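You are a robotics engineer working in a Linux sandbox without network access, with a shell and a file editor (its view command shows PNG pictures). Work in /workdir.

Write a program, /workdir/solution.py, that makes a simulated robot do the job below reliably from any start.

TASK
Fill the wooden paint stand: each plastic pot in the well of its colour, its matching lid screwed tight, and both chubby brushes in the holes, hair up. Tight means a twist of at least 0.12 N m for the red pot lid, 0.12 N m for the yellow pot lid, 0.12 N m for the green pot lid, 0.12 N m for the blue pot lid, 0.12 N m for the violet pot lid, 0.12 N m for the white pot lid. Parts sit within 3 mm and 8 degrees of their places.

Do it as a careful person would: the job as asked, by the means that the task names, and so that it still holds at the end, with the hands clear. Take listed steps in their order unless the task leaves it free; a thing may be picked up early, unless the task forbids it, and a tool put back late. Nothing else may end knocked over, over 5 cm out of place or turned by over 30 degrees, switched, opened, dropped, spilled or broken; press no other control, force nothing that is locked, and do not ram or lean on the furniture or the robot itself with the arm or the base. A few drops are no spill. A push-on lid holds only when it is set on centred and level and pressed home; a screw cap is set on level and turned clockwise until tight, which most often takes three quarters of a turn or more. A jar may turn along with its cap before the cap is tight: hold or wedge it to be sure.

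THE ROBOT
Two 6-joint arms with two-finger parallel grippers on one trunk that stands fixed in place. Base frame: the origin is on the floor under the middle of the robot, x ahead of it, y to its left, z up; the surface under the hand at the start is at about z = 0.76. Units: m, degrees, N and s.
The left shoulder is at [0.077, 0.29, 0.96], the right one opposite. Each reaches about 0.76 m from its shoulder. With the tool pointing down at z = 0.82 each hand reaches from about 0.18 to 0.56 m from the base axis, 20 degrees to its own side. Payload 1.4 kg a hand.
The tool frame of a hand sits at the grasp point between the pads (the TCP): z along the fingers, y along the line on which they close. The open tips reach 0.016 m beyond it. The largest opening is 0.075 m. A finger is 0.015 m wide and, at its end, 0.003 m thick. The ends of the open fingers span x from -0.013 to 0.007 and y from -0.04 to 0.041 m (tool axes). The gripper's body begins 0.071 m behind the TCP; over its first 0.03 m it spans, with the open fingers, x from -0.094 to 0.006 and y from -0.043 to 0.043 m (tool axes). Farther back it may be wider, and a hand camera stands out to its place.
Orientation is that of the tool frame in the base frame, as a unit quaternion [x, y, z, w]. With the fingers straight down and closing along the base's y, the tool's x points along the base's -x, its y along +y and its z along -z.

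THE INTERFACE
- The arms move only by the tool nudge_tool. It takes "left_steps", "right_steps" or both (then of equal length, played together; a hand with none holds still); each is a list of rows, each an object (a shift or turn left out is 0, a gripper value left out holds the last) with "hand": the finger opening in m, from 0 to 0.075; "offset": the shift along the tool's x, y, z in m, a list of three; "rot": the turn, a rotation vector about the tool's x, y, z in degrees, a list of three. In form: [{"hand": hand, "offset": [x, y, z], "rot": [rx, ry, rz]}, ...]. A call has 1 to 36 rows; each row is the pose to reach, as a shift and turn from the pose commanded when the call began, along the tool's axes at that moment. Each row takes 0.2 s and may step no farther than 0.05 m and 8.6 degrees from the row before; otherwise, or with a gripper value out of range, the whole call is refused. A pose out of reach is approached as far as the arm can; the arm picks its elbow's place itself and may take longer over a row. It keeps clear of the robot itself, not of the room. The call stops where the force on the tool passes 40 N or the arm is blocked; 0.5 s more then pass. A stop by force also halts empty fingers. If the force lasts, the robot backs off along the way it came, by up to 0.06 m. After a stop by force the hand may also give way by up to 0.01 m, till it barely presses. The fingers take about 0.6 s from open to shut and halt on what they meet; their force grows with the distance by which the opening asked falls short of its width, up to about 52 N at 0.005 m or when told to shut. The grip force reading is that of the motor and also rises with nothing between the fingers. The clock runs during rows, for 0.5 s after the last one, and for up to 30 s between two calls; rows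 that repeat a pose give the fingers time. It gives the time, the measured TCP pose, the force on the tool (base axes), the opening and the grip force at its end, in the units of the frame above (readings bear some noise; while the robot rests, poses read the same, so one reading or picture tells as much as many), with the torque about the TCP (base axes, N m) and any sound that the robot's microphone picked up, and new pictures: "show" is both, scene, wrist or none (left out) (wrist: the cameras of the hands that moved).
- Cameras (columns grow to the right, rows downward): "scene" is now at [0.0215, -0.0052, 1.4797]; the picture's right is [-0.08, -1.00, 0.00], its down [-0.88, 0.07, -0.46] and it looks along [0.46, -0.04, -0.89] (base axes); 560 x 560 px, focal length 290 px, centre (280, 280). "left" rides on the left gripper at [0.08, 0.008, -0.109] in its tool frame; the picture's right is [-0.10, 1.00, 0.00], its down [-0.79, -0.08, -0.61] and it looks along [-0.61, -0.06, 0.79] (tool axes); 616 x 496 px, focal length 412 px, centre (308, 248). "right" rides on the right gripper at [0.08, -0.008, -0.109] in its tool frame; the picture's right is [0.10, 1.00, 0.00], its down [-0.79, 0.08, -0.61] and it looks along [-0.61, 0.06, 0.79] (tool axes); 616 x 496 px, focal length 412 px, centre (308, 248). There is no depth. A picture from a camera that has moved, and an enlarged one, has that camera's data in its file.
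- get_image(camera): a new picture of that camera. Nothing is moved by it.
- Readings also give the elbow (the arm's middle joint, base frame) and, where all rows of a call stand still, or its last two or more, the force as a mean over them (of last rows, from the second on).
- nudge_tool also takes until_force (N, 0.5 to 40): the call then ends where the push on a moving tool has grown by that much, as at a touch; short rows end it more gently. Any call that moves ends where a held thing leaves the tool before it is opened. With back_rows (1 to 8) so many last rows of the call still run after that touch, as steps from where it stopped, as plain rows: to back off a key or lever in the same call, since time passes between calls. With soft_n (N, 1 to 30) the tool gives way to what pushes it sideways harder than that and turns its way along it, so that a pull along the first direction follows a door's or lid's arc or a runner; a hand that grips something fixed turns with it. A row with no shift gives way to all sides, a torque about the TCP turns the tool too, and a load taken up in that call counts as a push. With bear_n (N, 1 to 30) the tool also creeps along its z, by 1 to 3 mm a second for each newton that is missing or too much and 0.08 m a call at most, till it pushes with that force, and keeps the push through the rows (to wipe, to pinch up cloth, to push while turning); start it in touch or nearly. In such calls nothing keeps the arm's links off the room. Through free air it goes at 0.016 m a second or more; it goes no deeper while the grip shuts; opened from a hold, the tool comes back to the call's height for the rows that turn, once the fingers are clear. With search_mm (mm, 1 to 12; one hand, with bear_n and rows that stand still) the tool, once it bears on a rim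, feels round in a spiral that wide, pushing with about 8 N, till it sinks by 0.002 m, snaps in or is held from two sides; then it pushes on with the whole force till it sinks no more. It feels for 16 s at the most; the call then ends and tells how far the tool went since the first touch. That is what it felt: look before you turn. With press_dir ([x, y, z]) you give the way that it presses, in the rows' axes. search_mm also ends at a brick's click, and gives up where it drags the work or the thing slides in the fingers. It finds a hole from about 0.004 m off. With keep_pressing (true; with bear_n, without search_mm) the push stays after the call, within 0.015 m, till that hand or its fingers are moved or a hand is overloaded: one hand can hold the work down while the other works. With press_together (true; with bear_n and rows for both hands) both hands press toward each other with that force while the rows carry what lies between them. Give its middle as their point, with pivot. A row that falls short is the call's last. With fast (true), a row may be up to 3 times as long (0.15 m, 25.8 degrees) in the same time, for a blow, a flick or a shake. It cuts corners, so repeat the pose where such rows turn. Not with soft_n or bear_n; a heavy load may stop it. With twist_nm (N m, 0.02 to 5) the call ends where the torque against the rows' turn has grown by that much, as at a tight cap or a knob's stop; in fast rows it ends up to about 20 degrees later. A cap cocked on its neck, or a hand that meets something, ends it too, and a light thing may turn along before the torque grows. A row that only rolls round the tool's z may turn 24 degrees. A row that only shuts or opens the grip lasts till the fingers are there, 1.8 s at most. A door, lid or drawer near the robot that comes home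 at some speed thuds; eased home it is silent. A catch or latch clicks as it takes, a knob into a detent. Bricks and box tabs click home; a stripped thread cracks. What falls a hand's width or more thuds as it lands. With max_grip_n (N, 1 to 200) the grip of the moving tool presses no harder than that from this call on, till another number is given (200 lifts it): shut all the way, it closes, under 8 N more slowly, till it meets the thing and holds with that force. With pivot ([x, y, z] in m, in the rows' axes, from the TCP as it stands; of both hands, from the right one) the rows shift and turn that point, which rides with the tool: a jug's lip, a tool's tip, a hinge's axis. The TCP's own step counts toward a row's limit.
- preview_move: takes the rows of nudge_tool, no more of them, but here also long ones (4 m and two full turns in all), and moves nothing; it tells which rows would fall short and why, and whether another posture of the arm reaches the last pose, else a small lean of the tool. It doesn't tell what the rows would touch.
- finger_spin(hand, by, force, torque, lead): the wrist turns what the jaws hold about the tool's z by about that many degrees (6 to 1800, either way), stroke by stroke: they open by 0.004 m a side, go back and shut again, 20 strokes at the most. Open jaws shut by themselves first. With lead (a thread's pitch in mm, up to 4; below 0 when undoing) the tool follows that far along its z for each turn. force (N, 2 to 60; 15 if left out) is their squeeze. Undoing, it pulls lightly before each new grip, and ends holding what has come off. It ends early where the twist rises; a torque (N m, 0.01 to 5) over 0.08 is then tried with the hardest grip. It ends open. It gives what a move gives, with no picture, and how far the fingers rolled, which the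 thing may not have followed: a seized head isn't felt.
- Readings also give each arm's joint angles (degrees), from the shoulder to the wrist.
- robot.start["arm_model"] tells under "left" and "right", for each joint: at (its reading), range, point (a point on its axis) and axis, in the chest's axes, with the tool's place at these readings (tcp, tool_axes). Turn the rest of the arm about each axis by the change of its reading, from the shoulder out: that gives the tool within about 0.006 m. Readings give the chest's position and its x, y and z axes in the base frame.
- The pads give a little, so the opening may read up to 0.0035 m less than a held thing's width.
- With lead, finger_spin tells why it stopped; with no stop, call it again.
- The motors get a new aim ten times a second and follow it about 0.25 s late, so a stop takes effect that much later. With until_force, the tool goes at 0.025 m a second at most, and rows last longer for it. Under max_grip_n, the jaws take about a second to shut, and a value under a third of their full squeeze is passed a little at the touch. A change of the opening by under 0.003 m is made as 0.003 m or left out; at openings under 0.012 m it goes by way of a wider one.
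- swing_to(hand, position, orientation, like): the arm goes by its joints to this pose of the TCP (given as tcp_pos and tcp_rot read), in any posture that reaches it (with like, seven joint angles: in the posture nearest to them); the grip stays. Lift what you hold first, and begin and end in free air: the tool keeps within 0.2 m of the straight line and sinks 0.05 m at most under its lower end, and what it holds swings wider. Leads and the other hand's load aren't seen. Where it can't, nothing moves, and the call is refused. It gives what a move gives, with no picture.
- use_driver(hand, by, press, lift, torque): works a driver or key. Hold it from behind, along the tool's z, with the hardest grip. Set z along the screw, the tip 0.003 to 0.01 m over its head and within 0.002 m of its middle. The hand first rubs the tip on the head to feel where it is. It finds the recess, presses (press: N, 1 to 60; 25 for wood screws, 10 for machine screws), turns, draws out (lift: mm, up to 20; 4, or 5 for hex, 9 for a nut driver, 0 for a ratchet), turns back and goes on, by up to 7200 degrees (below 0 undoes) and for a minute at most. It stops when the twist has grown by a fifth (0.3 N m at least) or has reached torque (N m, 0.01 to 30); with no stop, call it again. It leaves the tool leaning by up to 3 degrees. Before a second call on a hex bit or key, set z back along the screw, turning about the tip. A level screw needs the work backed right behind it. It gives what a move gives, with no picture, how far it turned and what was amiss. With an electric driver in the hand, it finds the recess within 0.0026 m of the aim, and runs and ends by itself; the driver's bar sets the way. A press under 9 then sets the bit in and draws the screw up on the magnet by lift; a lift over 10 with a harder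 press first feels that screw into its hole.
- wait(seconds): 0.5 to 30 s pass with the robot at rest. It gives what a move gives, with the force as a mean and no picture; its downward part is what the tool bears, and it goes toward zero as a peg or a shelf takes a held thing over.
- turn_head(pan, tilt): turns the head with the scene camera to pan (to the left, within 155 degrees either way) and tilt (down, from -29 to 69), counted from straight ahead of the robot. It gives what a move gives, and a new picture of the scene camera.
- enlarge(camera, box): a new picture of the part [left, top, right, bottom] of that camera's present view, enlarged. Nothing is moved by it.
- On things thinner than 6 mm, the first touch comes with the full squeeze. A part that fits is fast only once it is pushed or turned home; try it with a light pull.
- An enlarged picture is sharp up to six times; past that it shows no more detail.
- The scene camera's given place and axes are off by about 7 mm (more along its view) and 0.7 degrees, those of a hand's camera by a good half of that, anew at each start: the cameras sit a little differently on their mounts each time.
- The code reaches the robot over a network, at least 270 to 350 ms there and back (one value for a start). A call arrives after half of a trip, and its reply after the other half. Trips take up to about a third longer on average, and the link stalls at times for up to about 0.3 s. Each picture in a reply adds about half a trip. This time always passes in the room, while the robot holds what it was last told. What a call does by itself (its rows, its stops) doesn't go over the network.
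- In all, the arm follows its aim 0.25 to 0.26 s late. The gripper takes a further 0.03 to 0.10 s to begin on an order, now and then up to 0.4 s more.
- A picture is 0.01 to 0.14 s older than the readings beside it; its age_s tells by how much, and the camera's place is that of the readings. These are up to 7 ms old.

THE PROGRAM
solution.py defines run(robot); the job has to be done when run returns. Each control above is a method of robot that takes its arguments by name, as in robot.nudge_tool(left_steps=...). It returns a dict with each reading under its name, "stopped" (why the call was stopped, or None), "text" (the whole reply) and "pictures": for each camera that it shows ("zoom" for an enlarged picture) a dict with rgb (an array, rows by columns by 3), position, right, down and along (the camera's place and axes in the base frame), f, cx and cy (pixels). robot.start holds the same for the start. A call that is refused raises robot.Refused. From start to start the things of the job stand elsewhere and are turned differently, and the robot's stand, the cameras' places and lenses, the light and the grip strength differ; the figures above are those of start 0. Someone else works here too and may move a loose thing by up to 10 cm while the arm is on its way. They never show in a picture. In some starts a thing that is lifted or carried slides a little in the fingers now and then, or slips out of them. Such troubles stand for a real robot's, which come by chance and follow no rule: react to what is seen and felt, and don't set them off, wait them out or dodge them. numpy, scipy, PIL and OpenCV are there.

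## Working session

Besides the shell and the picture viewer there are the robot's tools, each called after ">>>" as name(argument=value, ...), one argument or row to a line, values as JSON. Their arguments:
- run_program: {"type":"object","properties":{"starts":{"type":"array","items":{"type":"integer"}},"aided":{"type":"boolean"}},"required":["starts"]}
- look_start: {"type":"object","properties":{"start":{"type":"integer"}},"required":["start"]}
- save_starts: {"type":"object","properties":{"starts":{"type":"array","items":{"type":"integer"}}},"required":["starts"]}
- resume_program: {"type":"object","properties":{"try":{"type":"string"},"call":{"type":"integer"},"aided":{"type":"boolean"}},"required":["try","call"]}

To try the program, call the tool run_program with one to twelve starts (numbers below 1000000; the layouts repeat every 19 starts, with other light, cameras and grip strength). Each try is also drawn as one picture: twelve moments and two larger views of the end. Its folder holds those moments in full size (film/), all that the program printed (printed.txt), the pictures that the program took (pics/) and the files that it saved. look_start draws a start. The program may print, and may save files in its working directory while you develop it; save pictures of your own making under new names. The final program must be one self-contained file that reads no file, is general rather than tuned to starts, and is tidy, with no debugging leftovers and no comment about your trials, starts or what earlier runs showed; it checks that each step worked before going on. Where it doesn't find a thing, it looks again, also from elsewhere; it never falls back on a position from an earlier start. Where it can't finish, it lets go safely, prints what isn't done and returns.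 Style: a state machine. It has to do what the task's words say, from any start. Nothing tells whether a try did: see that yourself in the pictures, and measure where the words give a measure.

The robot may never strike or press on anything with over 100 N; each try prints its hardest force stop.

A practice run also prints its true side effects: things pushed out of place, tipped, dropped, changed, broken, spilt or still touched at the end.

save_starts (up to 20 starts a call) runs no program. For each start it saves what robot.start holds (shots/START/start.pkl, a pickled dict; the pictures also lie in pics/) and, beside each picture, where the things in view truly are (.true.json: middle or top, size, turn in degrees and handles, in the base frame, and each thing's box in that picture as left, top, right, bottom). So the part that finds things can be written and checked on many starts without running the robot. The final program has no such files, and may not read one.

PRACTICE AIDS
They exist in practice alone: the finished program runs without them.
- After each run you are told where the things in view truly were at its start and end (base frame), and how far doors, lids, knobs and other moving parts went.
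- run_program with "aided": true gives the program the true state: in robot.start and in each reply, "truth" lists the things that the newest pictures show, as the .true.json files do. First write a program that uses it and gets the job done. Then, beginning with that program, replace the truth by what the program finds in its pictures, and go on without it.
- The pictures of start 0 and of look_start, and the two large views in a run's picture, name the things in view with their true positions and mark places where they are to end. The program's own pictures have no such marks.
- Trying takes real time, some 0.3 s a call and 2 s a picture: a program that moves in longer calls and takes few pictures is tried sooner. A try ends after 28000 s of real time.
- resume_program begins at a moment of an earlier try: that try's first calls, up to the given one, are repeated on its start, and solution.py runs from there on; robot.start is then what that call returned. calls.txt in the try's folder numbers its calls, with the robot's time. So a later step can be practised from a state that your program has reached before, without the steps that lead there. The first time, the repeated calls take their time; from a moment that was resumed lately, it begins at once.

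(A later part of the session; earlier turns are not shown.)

```bash
cd /workdir && cat see.py
```

```text
from hand import *

# ---------------------------------------------------------------- pictures

FERRULE = 0.0465
HUES = {'red': 358, 'green': 142, 'blue': 222, 'violet': 260}


class View:
    """A picture with its camera's true pose."""

    def __init__(self, picture, camera, in_front=()):
        self.rgb = picture['rgb'].astype(np.float32) / 255
        self.camera, self.focal = camera, picture['f']
        self.centre = np.array([picture['cx'], picture['cy']]) - 0.5
        self.hsv = cv2.split(cv2.cvtColor(cv2.GaussianBlur(self.rgb, (0, 0), 0.8), cv2.COLOR_RGB2HSV))
        self.maps = {}
        self.open = np.zeros(self.rgb.shape[:2], np.float32)
        self.open[2:-2, 2:-2] = 1
        for corners in in_front:
            cv2.fillConvexPoly(self.open, cv2.convexHull(self.pixels(corners).round().astype(np.int32)), 0)

    @property
    def eye(self):
        return self.camera[:3, 3]

    def pixels(self, points):
        p = apply(inv(self.camera), points)
        return p[..., :2] / np.maximum(p[..., 2:], 0.005) * self.focal + self.centre

    def rays(self, pixels):
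        flat = (pixels - self.centre) / self.focal
        return np.concatenate([flat, np.ones_like(flat[..., :1])], -1) @ self.camera[:3, :3].T

    def scale(self, point):
        """Pixels to a metre at a point."""
        return self.focal / max(apply(inv(self.camera), point)[2], 0.02)

    def at_height(self, points, height):
        """The points, moved along their lines of sight to a height."""
        return self.eye + (points - self.eye) * ((height - self.eye[2]) / (points[..., 2] - self.eye[2]))[..., None]

    def sample(self, image, pixels):
        pixels = pixels.astype(np.float32)
        return cv2.remap(image, pixels[..., 0], pixels[..., 1], cv2.INTER_LINEAR)

    def like(self, paint):
        """For each pixel, 0 to 1: how much it looks like a paint, or like two joined by |, mostly the first."""
        if paint not in self.maps:
            hue, saturation, value = self.hsv

            def near(middle, inner, outer):
                return ramp(np.abs((hue - middle + 180) % 360 - 180), outer, inner)

            if '|' in paint:
                mostly, partly = paint.split('|')
                found = np.maximum(self.like(mostly), 0.8 * self.like(partly))
            elif paint == 'white':
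                found = ramp(saturation, 0.26, 0.16) * ramp(value, 0.22, 0.34)
            elif paint == 'metal':
                found = ramp(saturation, 0.34, 0.22) * ramp(value, 0.1, 0.18)
            elif paint == 'yellow':
                found = near(48, 8, 13) * ramp(saturation, 0.55, 0.68) * ramp(value, 0.15, 0.25)
            elif paint == 'wood':
                found = near(35, 12, 20) * ramp(saturation, 0.18, 0.26) * ramp(saturation, 0.72, 0.62) * ramp(value, 0.1, 0.2)
            elif paint == 'table':
                found = near(196, 8, 14) * ramp(saturation, 0.5, 0.7)
            else:
                found = near(HUES[paint], 10, 17) * ramp(saturation, 0.3, 0.48) * ramp(value, 0.04, 0.09)
            self.maps[paint] = found.astype(np.float32)
        return self.maps[paint]


class Camera:
    def __init__(self, robot, name):
        self.robot, self.name, self.first = robot, name, robot.start['pictures'][name]

    def view(self, place, around=None, in_front=()):
        """A new picture from this true pose, enlarged around some points if any are given."""
        if around is None:
            return View(self.robot.get_image(camera=self.name)['pictures'][self.name], place, in_front)
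        pixels, size = View(self.first, place).pixels(around), np.array(self.first['rgb'].shape[1::-1])
        half = np.clip(np.ptp(pixels, axis=0) / size, 0.15, 1).max() * size / 2
        middle = np.clip((pixels.min(0) + pixels.max(0)) / 2, half, size - half)
        frame = np.r_[middle - half, middle + half].round().astype(int).tolist()
        return View(self.robot.enlarge(camera=self.name, box=frame)['pictures']['zoom'], place, in_front)


def contrast(a, b):
    """0 to 1: how clearly two colours differ."""
    step = norm(a - b) / (norm(a + b) / 2 + 0.2)
    return step**2 / (step**2 + 0.06**2)


# ---------------------------------------------------------------- what things look like


class StandLooks:
    """The top of the stand: coloured rings and dark holes in wood. Face 0 is the background."""

    SPAN = 0.3
    MIDDLES = np.array([(*place, 0) for place in (*WELLS.values(), *HOLES)])
    RADII = np.array([0.025] * len(WELLS) + [0.00675] * len(HOLES))
    FACES = np.r_[2 + np.arange(len(WELLS)), 0, 0]
    paints = [None, 'wood', *WELLS]

    def faces_met(self, eye, rays):
        gaps = norm((eye - rays * eye[2] / rays[..., 2:])[..., None, :] - self.MIDDLES) - self.RADII
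        return np.where(gaps.min(-1) < 0, self.FACES[gaps.argmin(-1)], 1)

    def contour(self, eye):
        rims = [circle(radius) + middle for radius, middle in zip(self.RADII, self.MIDDLES)]
        return np.vstack(rims), np.tile(np.cross(Z, circle(1)), (len(rims), 1))


class RoundLooks:
    """Stacked cylinders as (low, high, radius in mm, paint), each with a side and an end face. Face 0 is the background."""

    SPAN = 0.018

    def __init__(self, parts):
        self.low, self.high, self.radius = np.array([part[:3] for part in parts]).T / 1000
        self.paints = [None, *(part[3] for part in parts for _ in range(2))]

    def cast(self, eye, rays):
        """How far along each ray the thing is met, and the face there."""
        o, d = eye[..., None, :], rays[..., None, :]
        a, b = (d[..., :2] ** 2).sum(-1) + 1e-15, (o[..., :2] * d[..., :2]).sum(-1)
        square = b * b - a * ((o[..., :2] ** 2).sum(-1) - self.radius**2)
        root = np.sqrt(np.maximum(square, 0))
        to_low, to_high = ((z - o[..., 2]) / (d[..., 2] + 1e-15) for z in (self.low, self.high))
        side, end = (-b - root) / a, np.minimum(to_low, to_high)
        met = np.maximum(side, end)
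        met = np.where((square > 0) & (met < np.minimum((root - b) / a, np.maximum(to_low, to_high))), met, np.inf)
        part, met = met.argmin(-1), met.min(-1)
        at_end = np.take_along_axis(end > side, part[..., None], -1)[..., 0]
        return met, np.where(np.isfinite(met), 1 + 2 * part + at_end, 0)

    def faces_met(self, eye, rays):
        return self.cast(eye, rays)[1]

    def contour(self, eye):
        """Points and directions of the rims and flanks that can be seen."""
        points, directions = [], []
        for low, high, radius in zip(self.low, self.high, self.radius):
            for z in sorted({round(low, 4), round(high, 4)}):
                points.append(circle(radius, z, int(radius / 0.0003)))
                directions.append(unit(np.cross(Z, points[-1])))
            for sign in (1, -1):
                a = np.arctan2(eye[1], eye[0]) + sign * np.arccos(radius / max(radius, norm(eye[:2])))
                points.append(radius * np.array([np.cos(a), np.sin(a), 0]) + np.arange(low + 0.0008, high, 0.0015)[:, None] * Z)
                directions.append(0 * points[-1] + Z)
        points, directions = np.vstack(points), np.vstack(directions)
        seen = self.cast(eye, points - eye)[0] > 1 - 0.0006 / norm(eye)
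        return points[seen], directions[seen]


def looks_of(thing):
    colour = thing.colour
    label = [] if colour == 'white' else [(-14.3, 4.6, 17.91, f'{colour}|white')]
    body = [(-19, -17.3, 16.4, 'white'), (-17.3, 6.8, 17.9, 'white'), *label]
    return RoundLooks({
        'pot': body + [(6.8, 17.3, 15.9, 'white'), (17.29, 17.31, 14.3, colour)],
        'jar': body + [(6.8, 9.2, 15.9, 'white'), (9.2, 20.7, 18.15, colour)],
        'lid': [(-6, 5.6, 18.1, colour)],
        'brush': [(-78, 34, 6, 'wood'), (34, 59, 5, 'metal'), (59, 71, 4.3, 'wood')],
    }[thing.kind])


# ---------------------------------------------------------------- fitting looks to pictures


def spread(shifts, degrees):
    return np.r_[np.broadcast_to(shifts, 3), np.radians(np.broadcast_to(degrees, 3))]


def find_edges(view, looks, place, reach, grain):
    """Contour points, the edges found across them, their normals, merits and weights; the reach counts in grains."""
    eye = apply(inv(place), view.eye)
    points, directions = looks.contour(eye)
    pixels = view.pixels(apply(place, points))
    normals = unit(view.pixels(apply(place, points + 1e-4 * directions)) - pixels)[:, ::-1] * [1, -1]

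    def across(image, offsets):
        return view.sample(image, pixels[:, None] + grain * normals[:, None] * offsets[..., None])

    before, after = (looks.faces_met(eye, view.rays(pixels + k * grain * normals) @ place[:3, :3]) for k in (-1.5, 1.5))
    keep = (before != after) & (across(view.open, np.array([-4, 0, 4])).min(1) > 0.9)
    points, pixels, normals, before, after = (a[keep] for a in (points, pixels, normals, before, after))
    if not keep.any():
        return points, pixels, normals, np.zeros(0), np.zeros(0)
    steps, each = np.arange(-reach - 2, reach + 2.5), np.arange(len(points))
    likes = np.array([across(view.like(paint or looks.paints[1]), steps) for paint in looks.paints])
    first, second = likes[before, each], likes[after, each]
    first, second = (np.where(face[:, None] > 0, 0.1 + 0.9 * own, 1 - 0.6 * other)
                     for face, own, other in ((before, first, second), (after, second, first)))
    colours = across(view.rgb, steps)
    merit = first[:, :-4] * second[:, 4:] * contrast(colours[:, 3:-1], colours[:, 1:-3])
    weight = np.array([0.3 if looks.paints[a] == looks.paints[b] else 1 for a, b in zip(before, after)])
    best = (merit * (1 - 0.4 * (steps[2:-2] / (reach + 1)) ** 2)).argmax(1)
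    offset, fine = steps[2:-2][best], np.arange(-2, 2.1, 0.5)
    for _ in range(2):
        slope = (np.diff(across(view.rgb, offset[:, None] + fine), axis=1) ** 2).sum(2) + 1e-9
        offset = offset + slope @ (fine[1:] - 0.25) / slope.sum(1)
    return points, pixels + grain * normals * offset[:, None], normals, merit[each, best], weight


def fit(views, looks, guess, leeway, axes=np.eye(3), reach=0.003):
    """Moves a pose onto the edges in some views, with a leeway along and about the given axes.

    Each view may show the thing a little larger or smaller, and those after the first also a little shifted.
    Gives the pose, the share of the contour that lies on edges and the number of points that do.
    """
    centre, frame = guess[:3, 3], pose(axes, guess[:3, 3])
    scales = [view.scale(centre) for view in views]
    grains = [max(1, 0.00022 * scale) for scale in scales]
    sights = [along(centre - view.eye, centre)[:3, :3] for view in views]
    for i, view in enumerate(views):
        leeway = np.r_[leeway, [0.0007 if i else 1e-6] * 2, norm(centre - view.eye) * (0.6 / scales[i] + 0.00005) / looks.SPAN]
    x, nudges = np.zeros(len(leeway)), 1e-6 * np.eye(len(leeway) + 1, len(leeway), -1)

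    def placed(x):
        return frame @ twist(x) @ inv(frame) @ guess

    def shown(x, i):
        return shift(x[..., 6 + 3 * i:9 + 3 * i] @ sights[i].T) @ placed(x)

    for steps in np.geomspace(np.clip(reach * scales[0] / grains[0], 3, 18), 2, 5).round():
        found = [find_edges(view, looks, shown(x, i), steps, grains[i]) for i, view in enumerate(views)]
        merits, shares = (np.concatenate([edges[k] for edges in found]) for k in (3, 4))
        for _ in range(3):
            misses = np.hstack([((views[i].pixels(apply(shown(x + nudges, i), points)) - edges) * normals).sum(-1) / grains[i]
                                for i, (points, edges, normals, *_) in enumerate(found)])
            slopes = (misses[1:] - misses[0]) * 1e6
            weights = shares * merits / (1 + (misses[0] / (steps / 3)) ** 2) / (steps / 2) ** 2
            x = x - np.linalg.solve(slopes * weights @ slopes.T + np.diag(leeway**-2.0), slopes @ (weights * misses[0]) + x / leeway**2)
    support = shares * ramp(merits, 0.05, 0.3) * ramp(np.abs(misses[0]), 2.2, 0.8)
    owner = np.concatenate([np.full(len(edges[0]), i) for i, edges in enumerate(found)])
    return placed(x), np.mean([support[owner == i].sum() / max(shares[owner == i].sum(), 24) for i in range(len(views))]), support.sum()


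def match_round(view, looks, centre, axes, span):
    """For each axis: the best pose within a span across the line of sight, and how well its paints agree."""
    cell, half = 0.0016, 20
    count = int(span / cell)
    steps = np.arange(-half - count, half + count + 1) * cell
    grid = apply(along(centre - view.eye, centre), np.stack(np.meshgrid(steps, steps, [0]), -1)[:, :, 0])
    middle, inner = slice(count, len(steps) - count), slice(half, len(steps) - half)
    places = along(axes, centre)
    met = looks.faces_met(apply(inv(places), view.eye)[:, None, None], (grid[middle, middle] - view.eye) @ places[:, None, :3, :3])
    pixels = view.pixels(grid)
    seen = view.sample(view.open, pixels)

    def total(regions, image):
        windows = sliding_window_view(image, met.shape[1:]).reshape(-1, met[0].size)
        return regions.reshape(len(axes), -1).astype(np.float32) @ windows.T

    paints = sorted(set(looks.paints[1:]))
    likes = [view.sample(view.like(paint), pixels) * seen for paint in paints]
    regions = [np.array([own == paint for own in looks.paints])[met] for paint in paints]
    areas = np.array([total(region, seen) for region in regions]) + 1e-3
    shares = np.array([total(region, like) for region, like in zip(regions, likes)]) / areas
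    around = maximum_filter(met > 0, (1, 5, 5)) & (met == 0)
    spill = total(around, np.max([like * (0.4 if paint == 'white' and len(paints) > 1 else 1)
                                  for paint, like in zip(paints, likes) if '|' not in paint], 0)) / (total(around, seen) + 1e-3)
    shown = areas.sum(0) / (met > 0).sum((1, 2))[:, None]
    merits = ((shares * areas**0.7).sum(0) / (areas**0.7).sum(0) - 0.5 * spill) * ramp(shown, 0.2, 0.6)
    return along(axes, grid[inner, inner].reshape(-1, 3)[merits.argmax(1)]), merits.max(1)


def match_brush(view, places):
    """For each pose: how well a wooden handle with a metal ferrule stands out there."""
    spine = apply(places, np.r_[np.linspace(-0.072, 0.029, 14), np.linspace(0.038, 0.055, 4)][:, None] * Z)
    side = unit(np.cross(places[:, None, :3, 2], spine - view.eye))

    def at(image, offset):
        return view.sample(image, view.pixels(spine + offset * side))

    stands_out = np.minimum(*(contrast(at(view.rgb, 0.003 * sign), at(view.rgb, 0.008 * sign)) for sign in (1, -1)))
    seen = at(view.open, 0)
    handle, ferrule = ((at(view.like(paint), 0) * stands_out * seen)[:, part].sum(1) / np.maximum(seen[:, part].sum(1), least)
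                       for paint, part, least in (('wood', slice(14), 5), ('metal', slice(14, 18), 2)))
    return np.sqrt(handle * ferrule)


def agreement(views, thing, place):
    if thing.kind == 'brush':
        return np.mean([match_brush(view, place[None]) for view in views])
    return np.mean([match_round(view, looks_of(thing), place[:3, 3], place[None, :3, 2], 0.002)[1] for view in views])


def best_fit(views, thing, places, merits, odds, leeway, axes=np.eye(3), count=4, apart=1):
    """Fits the most promising of some poses; gives the best pose and its merit.

    A pose ranks higher the more of the pictures it explains and the better its odds are.
    """
    radius, low, high = SIZES[thing.kind]

    def rank(places, merits, views):
        slants = np.radians([angle(places[..., :3, 2], view.eye - places[..., :3, 3]) for view in views])
        return (merits + odds(places)) * (np.pi * radius * np.abs(np.cos(slants)) + 2 * (high - low) * np.sin(slants)).mean(0) ** 0.7

    found, ranks = [], np.where(merits > 0.25, rank(places, merits, views[:1]), 0)
    while len(found) < count and ranks.max() > 0:
        guess = places[ranks.argmax()]
        ranks[(angle(places[:, :3, 2], guess[:3, 2]) < 16) & (norm(places[:, :3, 3] - guess[:3, 3]) < apart)] = 0
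        place, support, _ = fit(views, looks_of(thing), guess, leeway, axes)
        found.append((place, (support + agreement(views, thing, place)) / 2))
    return max(found, key=lambda entry: rank(*entry, views), default=(None, 0))


# ---------------------------------------------------------------- finding things


def spot_stand(view, near, span, yaws):
    """The stand's rough pose, by its rings, within a span of a pose."""
    cell = 0.003
    steps = np.arange(-span - 0.12, span + 0.12, cell)
    grid = np.stack(np.meshgrid(steps, steps, [0], indexing='ij'), -1)[:, :, 0]
    pixels = view.pixels(apply(near, grid))
    radii = norm(np.stack(np.mgrid[-11:12, -11:12], -1)) * cell
    ring, around = ((np.abs(radii - r) < 0.0035).astype(np.float32) for r in (0.0215, 0.03))
    rings = [cv2.filter2D(view.sample(view.like(colour), pixels), -1, ring / ring.sum() - around / around.sum()) for colour in WELLS]
    votes = np.array([sum(np.roll(found, -np.round(middle[:2] / cell).astype(int), (0, 1))
                          for found, middle in zip(rings, apply(spin(float(yaw)), StandLooks.MIDDLES))) for yaw in yaws])
    k, i, j = np.unravel_index(votes.argmax(), votes.shape)
    return near @ shift(grid[i, j]) @ spin(float(yaws[k]))


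def find_stand(view, near, span, tilt=0.7):
    """The stand's pose as a view shows it: close to a pose or else within a span of it; None if it is not seen."""
    for wide in (False, True):
        place = spot_stand(view, near, span, range(-24, 25, 4)) if wide else near
        for reach in (0.004, 0.002):
            place, support, count = fit([view], StandLooks(), place, spread(0.01, [tilt, tilt, 2 * tilt]), reach=reach)
        if support > 0.6 and count > 40:
            return place


def directions(tilts, step):
    """Axes at these tilts from upright, about a step in degrees apart."""
    return np.vstack([circle(np.sin(tilt), np.cos(tilt), max(1, round(360 / step * np.sin(tilt)))) for tilt in np.radians(tilts)])


def seeds(view, thing, low, high):
    """Where the thing may be in a level rectangle: the middles of patches of its colour, or of its ferrule."""
    paint, width, count = ('metal', 0.012, 20) if thing.kind == 'brush' else (thing.colour, 0.03, 5)
    cell = 0.002
    grid = np.stack(np.meshgrid(np.arange(low[0], high[0], cell), np.arange(low[1], high[1], cell), [0.785]), -1)[:, :, 0]
    pixels = view.pixels(grid)
    found = view.sample(view.like(paint) * view.open, pixels)
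    strength = np.subtract(*(cv2.GaussianBlur(found, (0, 0), k * width / cell) for k in (0.3, 0.9)))
    peaks = (strength == maximum_filter(strength, int(1.2 * width / cell))) & (strength > 0.08)
    return grid[peaks][np.argsort(-strength[peaks])[:count]]


def resting(view, thing, places, floor):
    """Poses, moved along the line of sight till the thing rests on a floor."""
    depth = places[..., 2, 3] - apply(places, thing.outline())[..., 2].min(-1)
    return pose(places[..., :3, :3], view.at_height(places[..., :3, 3], floor + depth))


def askew(places):
    """Degrees from standing or lying."""
    return np.abs((angle(places[..., :3, 2], Z) + 45) % 90 - 45)


def resting_odds(places):
    return -0.08 * ramp(askew(places), 5, 12) - 0.1 * (places[..., 2, 2] < -0.5)


def floor_under(view, place, stand):
    """The height of what a thing rests on: the stand, a wooden board or, also if it leans, the table."""
    if (np.abs(apply(inv(stand), place[:3, 3])[:2]) < STAND_HALF).all():
        return STAND_TOP
    pixels = view.pixels(circle(0.03, BOARD) + place[:3, 3] * [1, 1, 0])
    wood, table = (view.sample(view.like(paint), pixels[None]).sum() for paint in ('wood', 'table'))
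    return BOARD if wood > max(table, 8) and askew(place) < 9 else TABLE


def find_at(views, thing, seed, stand):
    """The pose and merit of a thing that rests near a point of the first view."""
    view = views[0]
    if thing.kind == 'brush':
        nudges = shift(np.array([(0, y, z - FERRULE) for y in (-0.002, 0, 0.002) for z in (-0.004, 0, 0.004)]))
        lying = along(Z, view.at_height(seed, 0.778)) @ spin(np.arange(0, 360, 2.0)) @ spin(90.0, Y)
        places = (lying[:, None] @ nudges).reshape(-1, 4, 4)
        merits = match_brush(view, places)
        return best_fit(views, thing, places, merits, resting_odds, spread([0.02, 0.02, 0.007], [3, 3, 10]), count=2)
    floor = max(floor_under(view, shift(seed), stand), BOARD) - 0.004
    axes = directions([0, 14, 27], 14) if thing.kind == 'lid' else directions([0, 20, 90, 160, 180], 15)
    places, merits = match_round(view, looks_of(thing), view.at_height(seed, floor + SIZES[thing.kind][2]), axes, 0.02)
    place, merit = best_fit(views, thing, resting(view, thing, places, floor), merits, resting_odds, spread([0.02, 0.02, 0.004], 9))
    if place is None:
        return None, 0
    floor, flat = floor_under(view, place, stand), angle(place[:3, 2], Z) < 7
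    height = Thing(thing.kind, None, place).bottom() - floor
    place = resting(view, thing, along(Z, place[:3, 3]) if flat else place, floor)
    place = fit(views, looks_of(thing), place, spread([0.02, 0.02, 0.0015], 0.1 if flat else 5), reach=0.0015)[0]
    return place, merit * ramp(abs(height), 0.03, 0.01)


def find_again(views, thing, stand):
    """The pose and merit of a thing that should rest about where it was."""
    starts = [thing.pose[:3, 3]]
    if thing.kind == 'brush':
        ferrule = apply(thing.pose, FERRULE * Z)
        starts = [ferrule, *seeds(views[0], thing, ferrule - 0.035, ferrule + 0.035)[:3]]
    return max((find_at(views, thing, seed, stand) for seed in starts), key=lambda found: found[1])


def find_near(views, thing, guess, leeway, axes):
    """The pose and merit of a thing that is held close to a pose; it may have turned about the second axis."""
    turns = pose(turn(np.radians(np.arange(-24, 25, 3.0))[:, None] * axes[:, 1]))
    places = shift(guess[:3, 3]) @ turns @ pose(guess[:3, :3])
    if thing.kind == 'brush':
        slides = np.array([a * axes[:, 1] + b * np.cross(axes[:, 1], guess[:3, 2]) + c * guess[:3, 2] for a, b, c in product(
            np.linspace(-2, 2, 5) * leeway[1], (-0.005, -0.0025, 0, 0.0025, 0.005), np.arange(-0.016, 0.017, 0.004))])
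        places = (shift(slides)[:, None] @ places).reshape(-1, 4, 4)
        merits = match_brush(views[0], places)
    else:
        places, merits = match_round(views[0], looks_of(thing), guess[:3, 3], places[:, :3, 2], 0.01)

    def odds(places):
        return -0.005 * angle(places[..., :3, 2], guess[:3, 2]) - 4 * norm(places[..., :3, 3] - guess[:3, 3])

    return best_fit(views, thing, np.r_[[guess], places], np.r_[2, merits], odds, leeway, axes, count=3, apart=0.003)
```

```bash
cd /workdir && sed -n 1,420p job.py
```

```text
from see import *

# ---------------------------------------------------------------- what is known of the table

LID_SET, LID_TIGHT, NECK_DEPTH = 0.019, 0.015, 0.006
TABLE_TURNS, TWIST = 620, 0.33
WRIST_FROM_TOOL = np.array([-0.044, 0, -0.24])
USUAL_MERIT = {'pot': 0.76, 'lid': 0.92, 'jar': 0.82, 'brush': 0.84}
CLEAR_SIGHT = np.array([-0.3, 0, 0.95])
CALIBRATION_VIEWS = [(0, 0, 0, 0.27), (70, 15, 60, 0.24), (0, 25, 0, 0.21), (-70, 15, -60, 0.24), (0, 15, 90, 0.19), (20, 15, -90, 0.19)]
STRIPS = [((-0.2, y - 0.2, 0), (0.16, y + 0.2, 0)) for y in (0.36, 0, -0.36)]


def credit(thing, merit):
    """Above 0 where a match is good enough to be believed."""
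    return merit - USUAL_MERIT[thing.kind] + 0.24


class Table:
    """The stand and the things of the job. The bench is the place where the stand was first seen."""

    def __init__(self, stand):
        self.bench = self.stand = stand
        self.paints = {colour: [Thing('pot', colour, None), Thing('lid', colour, None)] for colour in WELLS}
        self.brushes = [Thing('brush', 'chubby', None) for _ in HOLES]

    def things(self):
        return [thing for group in (*self.paints.values(), self.brushes) for thing in group]

    def obstacles(self, *but):
        stand = Solid(apply(self.stand, box((*-STAND_HALF, TABLE - STAND_TOP), (*STAND_HALF, 0))))
        clutter = Solid(apply(self.bench, box((0.135, -0.7, -0.03), (0.5, 0.7, 0.012))))
        return [stand, clutter, *(thing for thing in self.things() if thing.pose is not None and thing not in but)]

    def taken(self, point):
        """Whether a known thing is at a point."""
        return any(thing.pose is not None and thing.distance(point) < 0.006 for thing in self.things())

    def homes(self, thing):
        """The places in the stand that are meant for a thing."""
        if thing.kind == 'brush':
            return [self.stand @ shift([*hole, -SIZES['brush'][1] - HOLE_DEPTH]) for hole in HOLES]
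        return [self.stand @ shift([*WELLS[thing.colour], -SIZES['pot'][1] - WELL_DEPTH])]

    def spot(self, thing, wanted_y):
        """A pose for a thing to stand on the free strip in front of the stand."""
        places = self.bench @ shift([(-0.135, y, TABLE - STAND_TOP - SIZES[thing.kind][1]) for y in np.arange(-0.12, 0.121, 0.01)])
        room = np.min([obstacle.distance(places[:, :3, 3]) for obstacle in self.obstacles(thing)[2:]], 0, initial=1)
        return places[(10 * np.minimum(room, 0.075) - np.abs(places[:, 1, 3] - wanted_y)).argmax()]


class Job:
    def __init__(self, robot):
        self.robot = robot
        readings = dict(robot.start)
        self.arms = [Arm(robot, side, readings) for side in ('left', 'right')]
        self.cameras = {name: Camera(robot, name) for name in ('scene', 'left', 'right')}
        self.table = self.head = self.task = None
        self.calibrated, self.done, self.covered, self.tight = set(), set(), set(), set()
        self.troubles = Counter()

    def other(self, arm):
        return self.arms[arm is self.arms[0]]

    def holder(self, thing):
        return next((arm for arm in self.arms if arm.load is thing), None)

    def obstacles(self, arm, *but):
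        """What an arm has to keep clear of, the other hand included."""
        for each in self.arms:
            if each.load:
                each.load.pose = each.load_pose
        return (self.table.obstacles(arm.load, *but) if self.table else []) + self.other(arm).solids()

    def travel(self, arm, goal):
        arm.travel(goal, self.obstacles(arm))

    def park(self, arm):
        arm.park(self.obstacles(arm))

    # ------------------------------------------------------------ looking

    def look(self, arm, around=None, hiding=()):
        """A view from a hand, enlarged around some points; the hands and some things hide what lies behind them."""
        arm.settle()
        camera, other = arm.camera, self.other(arm)
        depth = 1 if around is None else apply(inv(camera), around.mean(0))[2] + 0.005
        parts = [filled(apply(other.tool, part), 0.005) for part in hand_parts(other.opening)]
        parts = [points[(0.02 < ahead) & (ahead < depth)] for points in parts for ahead in [apply(inv(camera), points)[:, 2]]]
        parts += [apply(arm.tool, part) for part in hand_parts(arm.opening)[:5]]
        parts += [apply(thing.pose, thing.outline() * 1.12) for thing in hiding]
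        return self.cameras[arm.side].view(camera, around, [part for part in parts if len(part) > 2])

    def look_at(self, arm, thing, margin):
        return self.look(arm, (apply(thing.pose, thing.outline())[:, None] + circle(margin, 0, 4)).reshape(-1, 3))

    def go_to_see(self, arm, target, eyes, near, but=(), tilts=(30, 45, 60, 75)):
        """Brings a camera to see a point from another side than some eyes do, with the arm close to a pose."""
        sight = pose(along(CLEAR_SIGHT, np.zeros(3))[:3, :3], arm.model.mount[:3, 3])
        sights = along(-directions(tilts, 15), target)[:, None] @ SPINS[None, ::2] @ shift(-0.21 * Z)
        tools = (sights @ inv(sight)).reshape(-1, 4, 4)
        tools = tools[arm.model.margin(tools) > 4]
        places = apply(tools, sight[:3, 3])
        obstacles = self.obstacles(arm, *but)
        rays = target + np.linspace(0.1, 0.9, 17)[:, None, None] * (places - target)
        seen = np.min([obstacle.distance(rays.reshape(-1, 3)) for obstacle in obstacles], 0).reshape(17, -1).min(0)
        apart = np.min([angle(places - target, eye - target) for eye in eyes], 0, initial=90)
        merits = 2 * ramp(seen, 0, 0.012) + ramp(apart, 10, 45) - 0.3 * norm(arm.model.joints(tools) - arm.model.joints(near))
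        tools = tools[np.argsort(-merits)[:300]]
        free = clearance(tools, arm.outline(), self.obstacles(arm), BOARD, 0.03) > 0.022
        if not free.any():
            raise Trouble(f'the {arm.side} hand finds no place to look from')
        self.travel(arm, tools[free.argmax()])

    def anchor(self, view):
        """Sets a view's camera right by the stand that it shows."""
        seen = find_stand(view, self.table.stand, 0.03, 0.3)
        if seen is None or norm(seen[:3, 3] - self.table.stand[:3, 3]) > 0.015:
            raise Trouble('the stand is not where it was')
        return self.table.stand @ inv(seen)

    def find_resting(self, views, thing):
        """Updates where a thing rests from close views."""
        place, merit = find_again(views, thing, self.table.stand)
        if credit(thing, merit) < 0:
            raise Trouble(f'the {thing} is not where it was')
        thing.pose = aligned(thing.pose, place)

    def find_held(self, views, holder, leeway):
        """Updates where a thing is in a hand."""
        thing = holder.load
        holder.check_grip(thing)
        place, merit = find_near(views, thing, holder.load_pose, leeway, holder.tool[:3, :3])
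        if merit < 0.35:
            raise Trouble(f'the {thing} is not seen in the {holder.side} hand')
        thing.pose = aligned(holder.load_pose, place)

    def measure_load(self, arm):
        arm.load.pose = arm.load_pose
        self.find_held([self.look_at(arm, arm.load, 0.008)], arm, spread([0.002, 0.001, 0.002], [1, 5, 1]))
        arm.grip = inv(arm.tool) @ arm.load.pose

    # ------------------------------------------------------------ getting a thing into the right grip

    def rate_at(self, arm, thing, place, grasps, *but):
        """Merit of each grasp, at each spin, of a thing that stands at a place."""
        floor = max(TABLE, min(Thing(thing.kind, None, place).bottom(), BOARD))
        return rate(arm.model, place @ SPINS @ grasps[:, None], thing.opening, self.table.obstacles(thing, *but), floor)

    def rate_load(self, arm, place, *but):
        return self.rate_at(arm, arm.load, place, inv(arm.grip)[None], *but)[0]

    def take(self, arm, thing, tool, find):
        """Looks at a thing from two sides, then grips it close to a planned pose."""
        grasp, back = inv(thing.pose) @ tool, shift(-APPROACH * Z)
        arm.set_opening(thing.opening)
        self.go_to_see(arm, thing.pose[:3, 3], [apply(tool @ back, arm.model.mount[:3, 3])], tool @ back, [thing])
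        views = [self.look_at(arm, thing, 0.025)]
        find(views)
        self.travel(arm, thing.pose @ grasp @ back)
        find([self.look_at(arm, thing, 0.012), *views])
        tool_now = thing.pose @ grasp
        if angle(tool_now[:3, :3].T, tool[:3, :3].T).max() > 18:
            return False
        arm.glide(tool_now @ shift(-0.035 * Z), 0.02)
        arm.glide(tool_now)
        arm.shut_on(thing)
        return True

    def pick_up(self, thing, prospects):
        grasps, merits = GRASPS[thing.kind]
        totals = np.array([self.rate_at(arm, thing, thing.pose, grasps) + (merits + prospects[arm])[:, None] for arm in self.arms])
        if not np.isfinite(totals.max()):
            raise Trouble(f'no hand can get at the {thing}')
        side, grasp, spun = np.unravel_index(totals.argmax(), totals.shape)
        arm = self.arms[side]
        self.park(self.other(arm))
        if self.take(arm, thing, thing.pose @ SPINS[spun] @ grasps[grasp], lambda views: self.find_resting(views, thing)):
            arm.move(shift(0.04 * Z) @ arm.aim, 0.008)
            self.measure_load(arm)

    def meet(self, giver, prospects, room_to_turn=0):
        """The free hand grips what the other one holds, in the air, by the most promising grasp."""
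        taker, thing = self.other(giver), giver.load
        grasps, merits = GRASPS[thing.kind]
        merits, spins = merits + prospects, SPINS[::2]
        held = inv(giver.grip)
        solids = [Solid(apply(held, part)) for part in hand_parts(giver.opening)]
        tools = (spins @ grasps[:, None]).reshape(-1, 4, 4)
        wanted = np.repeat(np.isfinite(merits), len(spins))
        gaps = np.min([clearance(tools[wanted] @ shift(-back * Z), hand_outline(thing.opening), solids, -1) for back in (0, 0.03)], 0)
        merits = np.repeat(merits, len(spins))[wanted] + np.where(gaps > 0.003, 2 * ramp(gaps, 0, 0.012), -np.inf)
        best = np.argsort(-merits)[:60]
        tools, merits = tools[wanted][best], merits[best]
        x = self.table.bench[0, 3]
        points = np.array(list(product((x - 0.13, x - 0.07, x), (-0.03, 0, 0.03), (0.9, 0.94, 0.98))))
        places = (along(directions(range(0, 181, 30), 30), points[:, None])[:, :, None] @ spins).reshape(-1, 4, 4)
        places = places[giver.model.margin(places @ held) > 3]
        places = places[giver.model.joints(places @ held)[:, 5] < JOINT_HIGH[5] - np.radians(room_to_turn)]
        places = places[clearance(places @ held, giver.outline(), [], 0.825) > 0]
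        aims = places[:, None] @ tools
        margins = np.minimum(taker.model.margin(aims), giver.model.margin(places @ held)[:, None])
        apart = taker.sign * (apply(aims, WRIST_FROM_TOOL) - apply(places @ held, WRIST_FROM_TOOL)[:, None])[..., 1]
        totals = merits + 2 * ramp(margins, 3, 18) + 2 * ramp(apart, 0.1, 0.35) - 8 * places[:, None, 2, 3]
        totals[(margins < 3) | (apart < 0.12)] = -np.inf
        obstacles = self.table.obstacles(thing)
        for i, j in zip(*np.unravel_index(np.argsort(-totals, axis=None)[:500], totals.shape)):
            way = aims[i, j] @ shift([0 * Z, -APPROACH * Z])
            gap = min(clearance(way, hand_outline(thing.opening), obstacles, 0.81).min(),
                      clearance((places[i] @ held)[None], giver.outline(), obstacles)[0])
            if np.isfinite(totals[i, j]) and gap > 0.015 and taker.model.margin(way[1]) > -5:
                break
        else:
            raise Trouble(f'the hands cannot meet at the {thing}')
        self.park(taker)
        self.travel(giver, places[i] @ held)
        thing.pose = giver.load_pose
        if not self.take(taker, thing, thing.pose @ tools[j], lambda views: self.find_held(views, giver, spread(0.005, 3))):
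            raise Trouble(f'the {thing} has turned in the {giver.side} hand')

    def hover(self, arm, goal, height, *but):
        """Brings the load over a goal; gives the goal, spun as suits the arm."""
        merits = self.rate_load(arm, goal, *but)
        merits = merits - 0.03 * norm(arm.model.joints(goal @ SPINS @ inv(arm.grip)) - arm.joints)
        goal = goal @ SPINS[merits.argmax()]
        self.park(self.other(arm))
        self.travel(arm, shift(height * Z) @ goal @ inv(arm.grip))
        return goal

    def set_down(self, arm, goal):
        goal = self.hover(arm, goal, 0.025)
        self.measure_load(arm)
        arm.glide(shift(0.003 * Z) @ aligned(arm.load_pose, goal) @ inv(arm.grip))
        arm.press(0.008)
        arm.release()

    def bring(self, thing, goal, *but):
        """Gets a thing into a hand that can set it at a goal, by way of the table or the other hand if need be."""
        grasps = GRASPS[thing.kind][0]
        for _ in range(5):
            holder = self.holder(thing)
            if holder and self.rate_load(holder, goal, *but).max() > 0.5:
                return holder
            spot = self.table.spot(thing, 0)
            final = {arm: self.rate_at(arm, thing, goal, grasps, *but).max(1) for arm in self.arms}
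            staged = thing.kind == 'brush' or (not holder and norm(thing.pose[:3, 3] - spot[:3, 3]) < 0.02)
            interim = {arm: -np.inf if staged else self.rate_at(arm, thing, spot, grasps).max(1) for arm in self.arms}
            prospects = {arm: np.maximum(2 * final[arm] - 0.5, np.maximum(interim[arm], -2)) for arm in self.arms}
            if not holder:
                self.pick_up(thing, prospects)
            elif not staged and self.rate_load(holder, spot).max() > 0.5:
                self.set_down(holder, spot)
            else:
                self.meet(holder, prospects[self.other(holder)])
                holder.release()
                self.park(holder)
        raise Trouble(f'no grip on the {thing} suits its place')

    def insert(self, arm, goal, depth):
        """Lowers the load to a goal of which the last depth lies in or over another part; tells if it went home."""
        tool = aligned(arm.load_pose, goal) @ inv(arm.grip)
        arm.glide(shift((depth + 0.004) * Z) @ tool, 0.005)
        arm.press(depth + 0.012)
        arm.check_grip(arm.load)
        return arm.load_pose[2, 3] - goal[2, 3] < depth / 2

    # ------------------------------------------------------------ states: each gives the next one

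    def set_up(self):
        for arm in self.arms:
            self.park(arm)
        head = camera_pose(self.robot.turn_head(pan=0, tilt=60)['pictures']['scene'])
        middle = shift([0.48, 0, STAND_TOP])
        view = self.cameras['scene'].view(head, apply(middle, box((-0.23, -0.25, 0), (0.23, 0.25, 0))))
        seen = find_stand(view, spot_stand(view, middle, 0.3, range(-30, 31, 6)), 0.03)
        if seen is None:
            raise Trouble('the stand is not seen')
        stand = aligned(seen, shift(view.at_height(seen[:3, 3], STAND_TOP)))
        self.table, self.head = Table(stand), stand @ inv(seen) @ head
        return self.survey

    def survey(self):
        for arm in self.arms:
            self.park(arm)
        table = self.table
        corners = [apply(table.bench, box(*strip)) for strip in STRIPS]
        views = [self.cameras['scene'].view(self.head, around) for around in corners]
        self.search(list(zip(views, corners)))
        return self.calibrate if len(self.calibrated) < 2 else self.choose

    def search(self, areas):
        """Confirms the things where they were, and seeks the others, in views of level areas."""
        table = self.table
        for thing in table.things():
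            if thing.pose is not None and thing not in self.done:
                view = min(areas, key=lambda area: norm(area[1].mean(0) - thing.pose[:3, 3]))[0]
                place, merit = find_again([view], thing, table.stand)
                thing.pose = place if credit(thing, merit) > 0.05 else None
        for colour, group in table.paints.items():
            lost = [thing for thing in group if thing.pose is None]
            if colour in self.covered and len(lost) == len(group):
                kinds = ['jar'] if colour in self.tight else ['jar', 'pot', 'lid']
                found = self.candidates(areas, [Thing(kind, colour, None) for kind in kinds])
                if found:
                    group[:] = lost = [Thing(kind, colour, None) for kind in (['jar'] if found[0].kind == 'jar' else ['pot', 'lid'])]
            self.assign(lost, areas)
        self.assign([brush for brush in table.brushes if brush.pose is None], areas)

    def candidates(self, areas, sought):
        """Believable matches for things of one colour, the best first."""
        found = []
        for (view, corners), kind in product(areas, {thing.kind for thing in sought}):
            for seed in seeds(view, Thing(kind, sought[0].colour, None), corners.min(0), corners.max(0)):
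                if not self.table.taken(seed):
                    thing = Thing(kind, sought[0].colour, None)
                    thing.pose, merit = find_at([view], thing, seed, self.table.stand)
                    found.append((credit(thing, merit), thing))
        return [thing for merit, thing in sorted(found, key=lambda entry: -entry[0]) if merit > 0]

    def assign(self, lost, areas):
        for match in self.candidates(areas, lost):
            thing = next((thing for thing in lost if thing.kind == match.kind and thing.pose is None), None)
            if thing and not self.table.taken(match.pose[:3, 3]):
                thing.pose = match.pose

    def calibrate(self):
        """Learns an arm's errors from pictures of the stand."""
        arm = next(arm for arm in self.arms if arm not in self.calibrated)
        stand, root = self.table.stand, arm.model.root[:3, 3]
        bearing = np.degrees(np.arctan2(*(stand[:3, 3] - root)[1::-1]))
        joints, cameras, miss = [], [], 1
        for yaw, lean, toward, distance in CALIBRATION_VIEWS:
            tool = spin(bearing + toward) @ spin(-lean, Y) @ spin(yaw - toward) @ pose(DOWN)
            sight = apply(tool, unit(CLEAR_SIGHT))
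            tool = shift(stand[:3, 3] + 0.02 * Y + sight * distance / sight[2] - apply(tool, arm.model.mount[:3, 3])) @ tool
            while arm.model.margin(tool) < 4 and norm(tool[:2, 3] - root[:2]) > 0.2:
                tool[:2, 3] += 0.01 * unit(root[:2] - tool[:2, 3])
            self.travel(arm, tool)
            view = self.look(arm)
            seen = find_stand(view, spot_stand(view, stand, 0.05, range(-9, 10, 3)), 0.05, 5)
            if seen is not None:
                joints.append(arm.joints)
                cameras.append(stand @ inv(seen) @ view.camera)
                miss = arm.model.learn(np.array(joints), np.array(cameras))
        if len(joints) < 5 or miss > 0.003:
            raise Trouble(f'the {arm.side} arm does not agree with its camera')
        self.calibrated.add(arm)
        self.park(arm)
        return self.calibrate if len(self.calibrated) < 2 else self.choose

    def choose(self):
        table = self.table
        tasks = [colour for colour, group in table.paints.items() if group[0] not in self.done]
        tasks += [brush for brush in table.brushes if brush not in self.done]
        if not tasks:
            return None
        self.task = min(tasks, key=lambda task: self.troubles[task])
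        group = table.paints.get(self.task, [self.task])
        if any(thing.pose is None for thing in group):
            raise Trouble('not found: ' + ', '.join(str(thing) for thing in group if thing.pose is None))
        if self.task in table.brushes:
            return self.plant_brush
        return self.seat_jar if self.task in self.tight else self.stage_pot

    def stage_pot(self):
        """Stands the pot where a hand can turn a lid on it."""
        pot, *lid = self.table.paints[self.task]
        spot = self.table.spot(pot, -0.04)
        if norm(pot.pose[:3, 3] - spot[:3, 3]) > 0.02 or angle(pot.pose[:3, 2], Z) > 10:
            self.set_down(self.bring(pot, spot), spot)
        return self.set_lid if lid else self.screw_lid

    def set_lid(self):
        pot, lid = self.table.paints[self.task]
        arm = self.bring(lid, shift(pot.pose[:3, 3] + LID_SET * Z), pot)
        goal = self.hover(arm, shift(pot.pose[:3, 3] + LID_SET * Z), 0.045, pot)
        for _ in range(5):
            self.measure_load(arm)
            view = self.look(arm, apply(pot.pose, pot.outline() * 1.7), [lid])
            self.find_resting([view], pot)
            goal = aligned(goal, shift(pot.pose[:3, 3] + LID_SET * Z))
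            self.covered.add(self.task)
            if self.insert(arm, goal, NECK_DEPTH):
                arm.release()
                self.table.paints[self.task] = [Thing('jar', self.task, shift(lid.pose[:3, 3] - LID_SET * Z))]
                return self.screw_lid
            arm.move(shift(0.045 * Z) @ goal @ inv(arm.grip), 0.005)
        raise Trouble(f'the {lid} does not go onto its pot')

    def screw_lid(self):
        """Turns the lid in strokes, pressing so that the pot stays, and lifts the jar."""
        jar = self.table.paints[self.task][0]
        lid = Thing('lid', jar.colour, shift(jar.pose[:3, 3] + LID_SET * Z))
        grasp = pose(DOWN, 0.0115 * Z)
        arm, stroke = max(((arm, arm.stroke(lid.pose, grasp)) for arm in self.arms), key=lambda entry: min(len(entry[1]), 36) - 5 * norm(entry[0].tool[:3, 3] - lid.pose[:3, 3]))
        if len(stroke) < 15:
            raise Trouble(f'no hand can turn the {lid}')
        self.park(self.other(arm))
        arm.set_opening(lid.opening)
        self.travel(arm, shift(0.045 * Z) @ lid.pose @ stroke[0] @ grasp)
        place, merit = find_near([self.look_at(arm, lid, 0.015)], lid, lid.pose, spread([0.01, 0.01, 0.002], 3), np.eye(3))
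        if credit(lid, merit) < 0:
            raise Trouble(f'the {lid} is not on its pot')
        lid.pose = shift(place[:3, 3])
        for count in range(int(np.ceil(TABLE_TURNS / STROKE_STEP / (len(stroke) - 1)))):
            if count:
                arm.load = None
                arm.set_opening(lid.opening)
                arm.go(shift(0.012 * Z) @ lid.pose @ stroke[::-1] @ grasp)
            arm.glide(lid.pose @ stroke[0] @ grasp, 0.006)
            arm.shut_on(lid)
            held, centre = inv(lid.pose @ stroke[0]) @ arm.tool, shift(arm.load_pose[:3, 3])
            arm.press(0.025)
            arm.go(shift(-0.028 * Z) @ centre @ stroke @ held)
            lid.pose = shift(arm.load_pose[:3, 3])
            arm.move(arm.tool, 0.005)
        pot = Thing('pot', jar.colour, shift([*lid.pose[:2, 3], jar.pose[2, 3]]))
        arm.move(shift(0.05 * Z) @ arm.aim, 0.006)
        arm.load, arm.grip = jar, arm.grip @ shift(-LID_TIGHT * Z)
        view = self.look(arm, apply(pot.pose, pot.outline() * 1.7))
```

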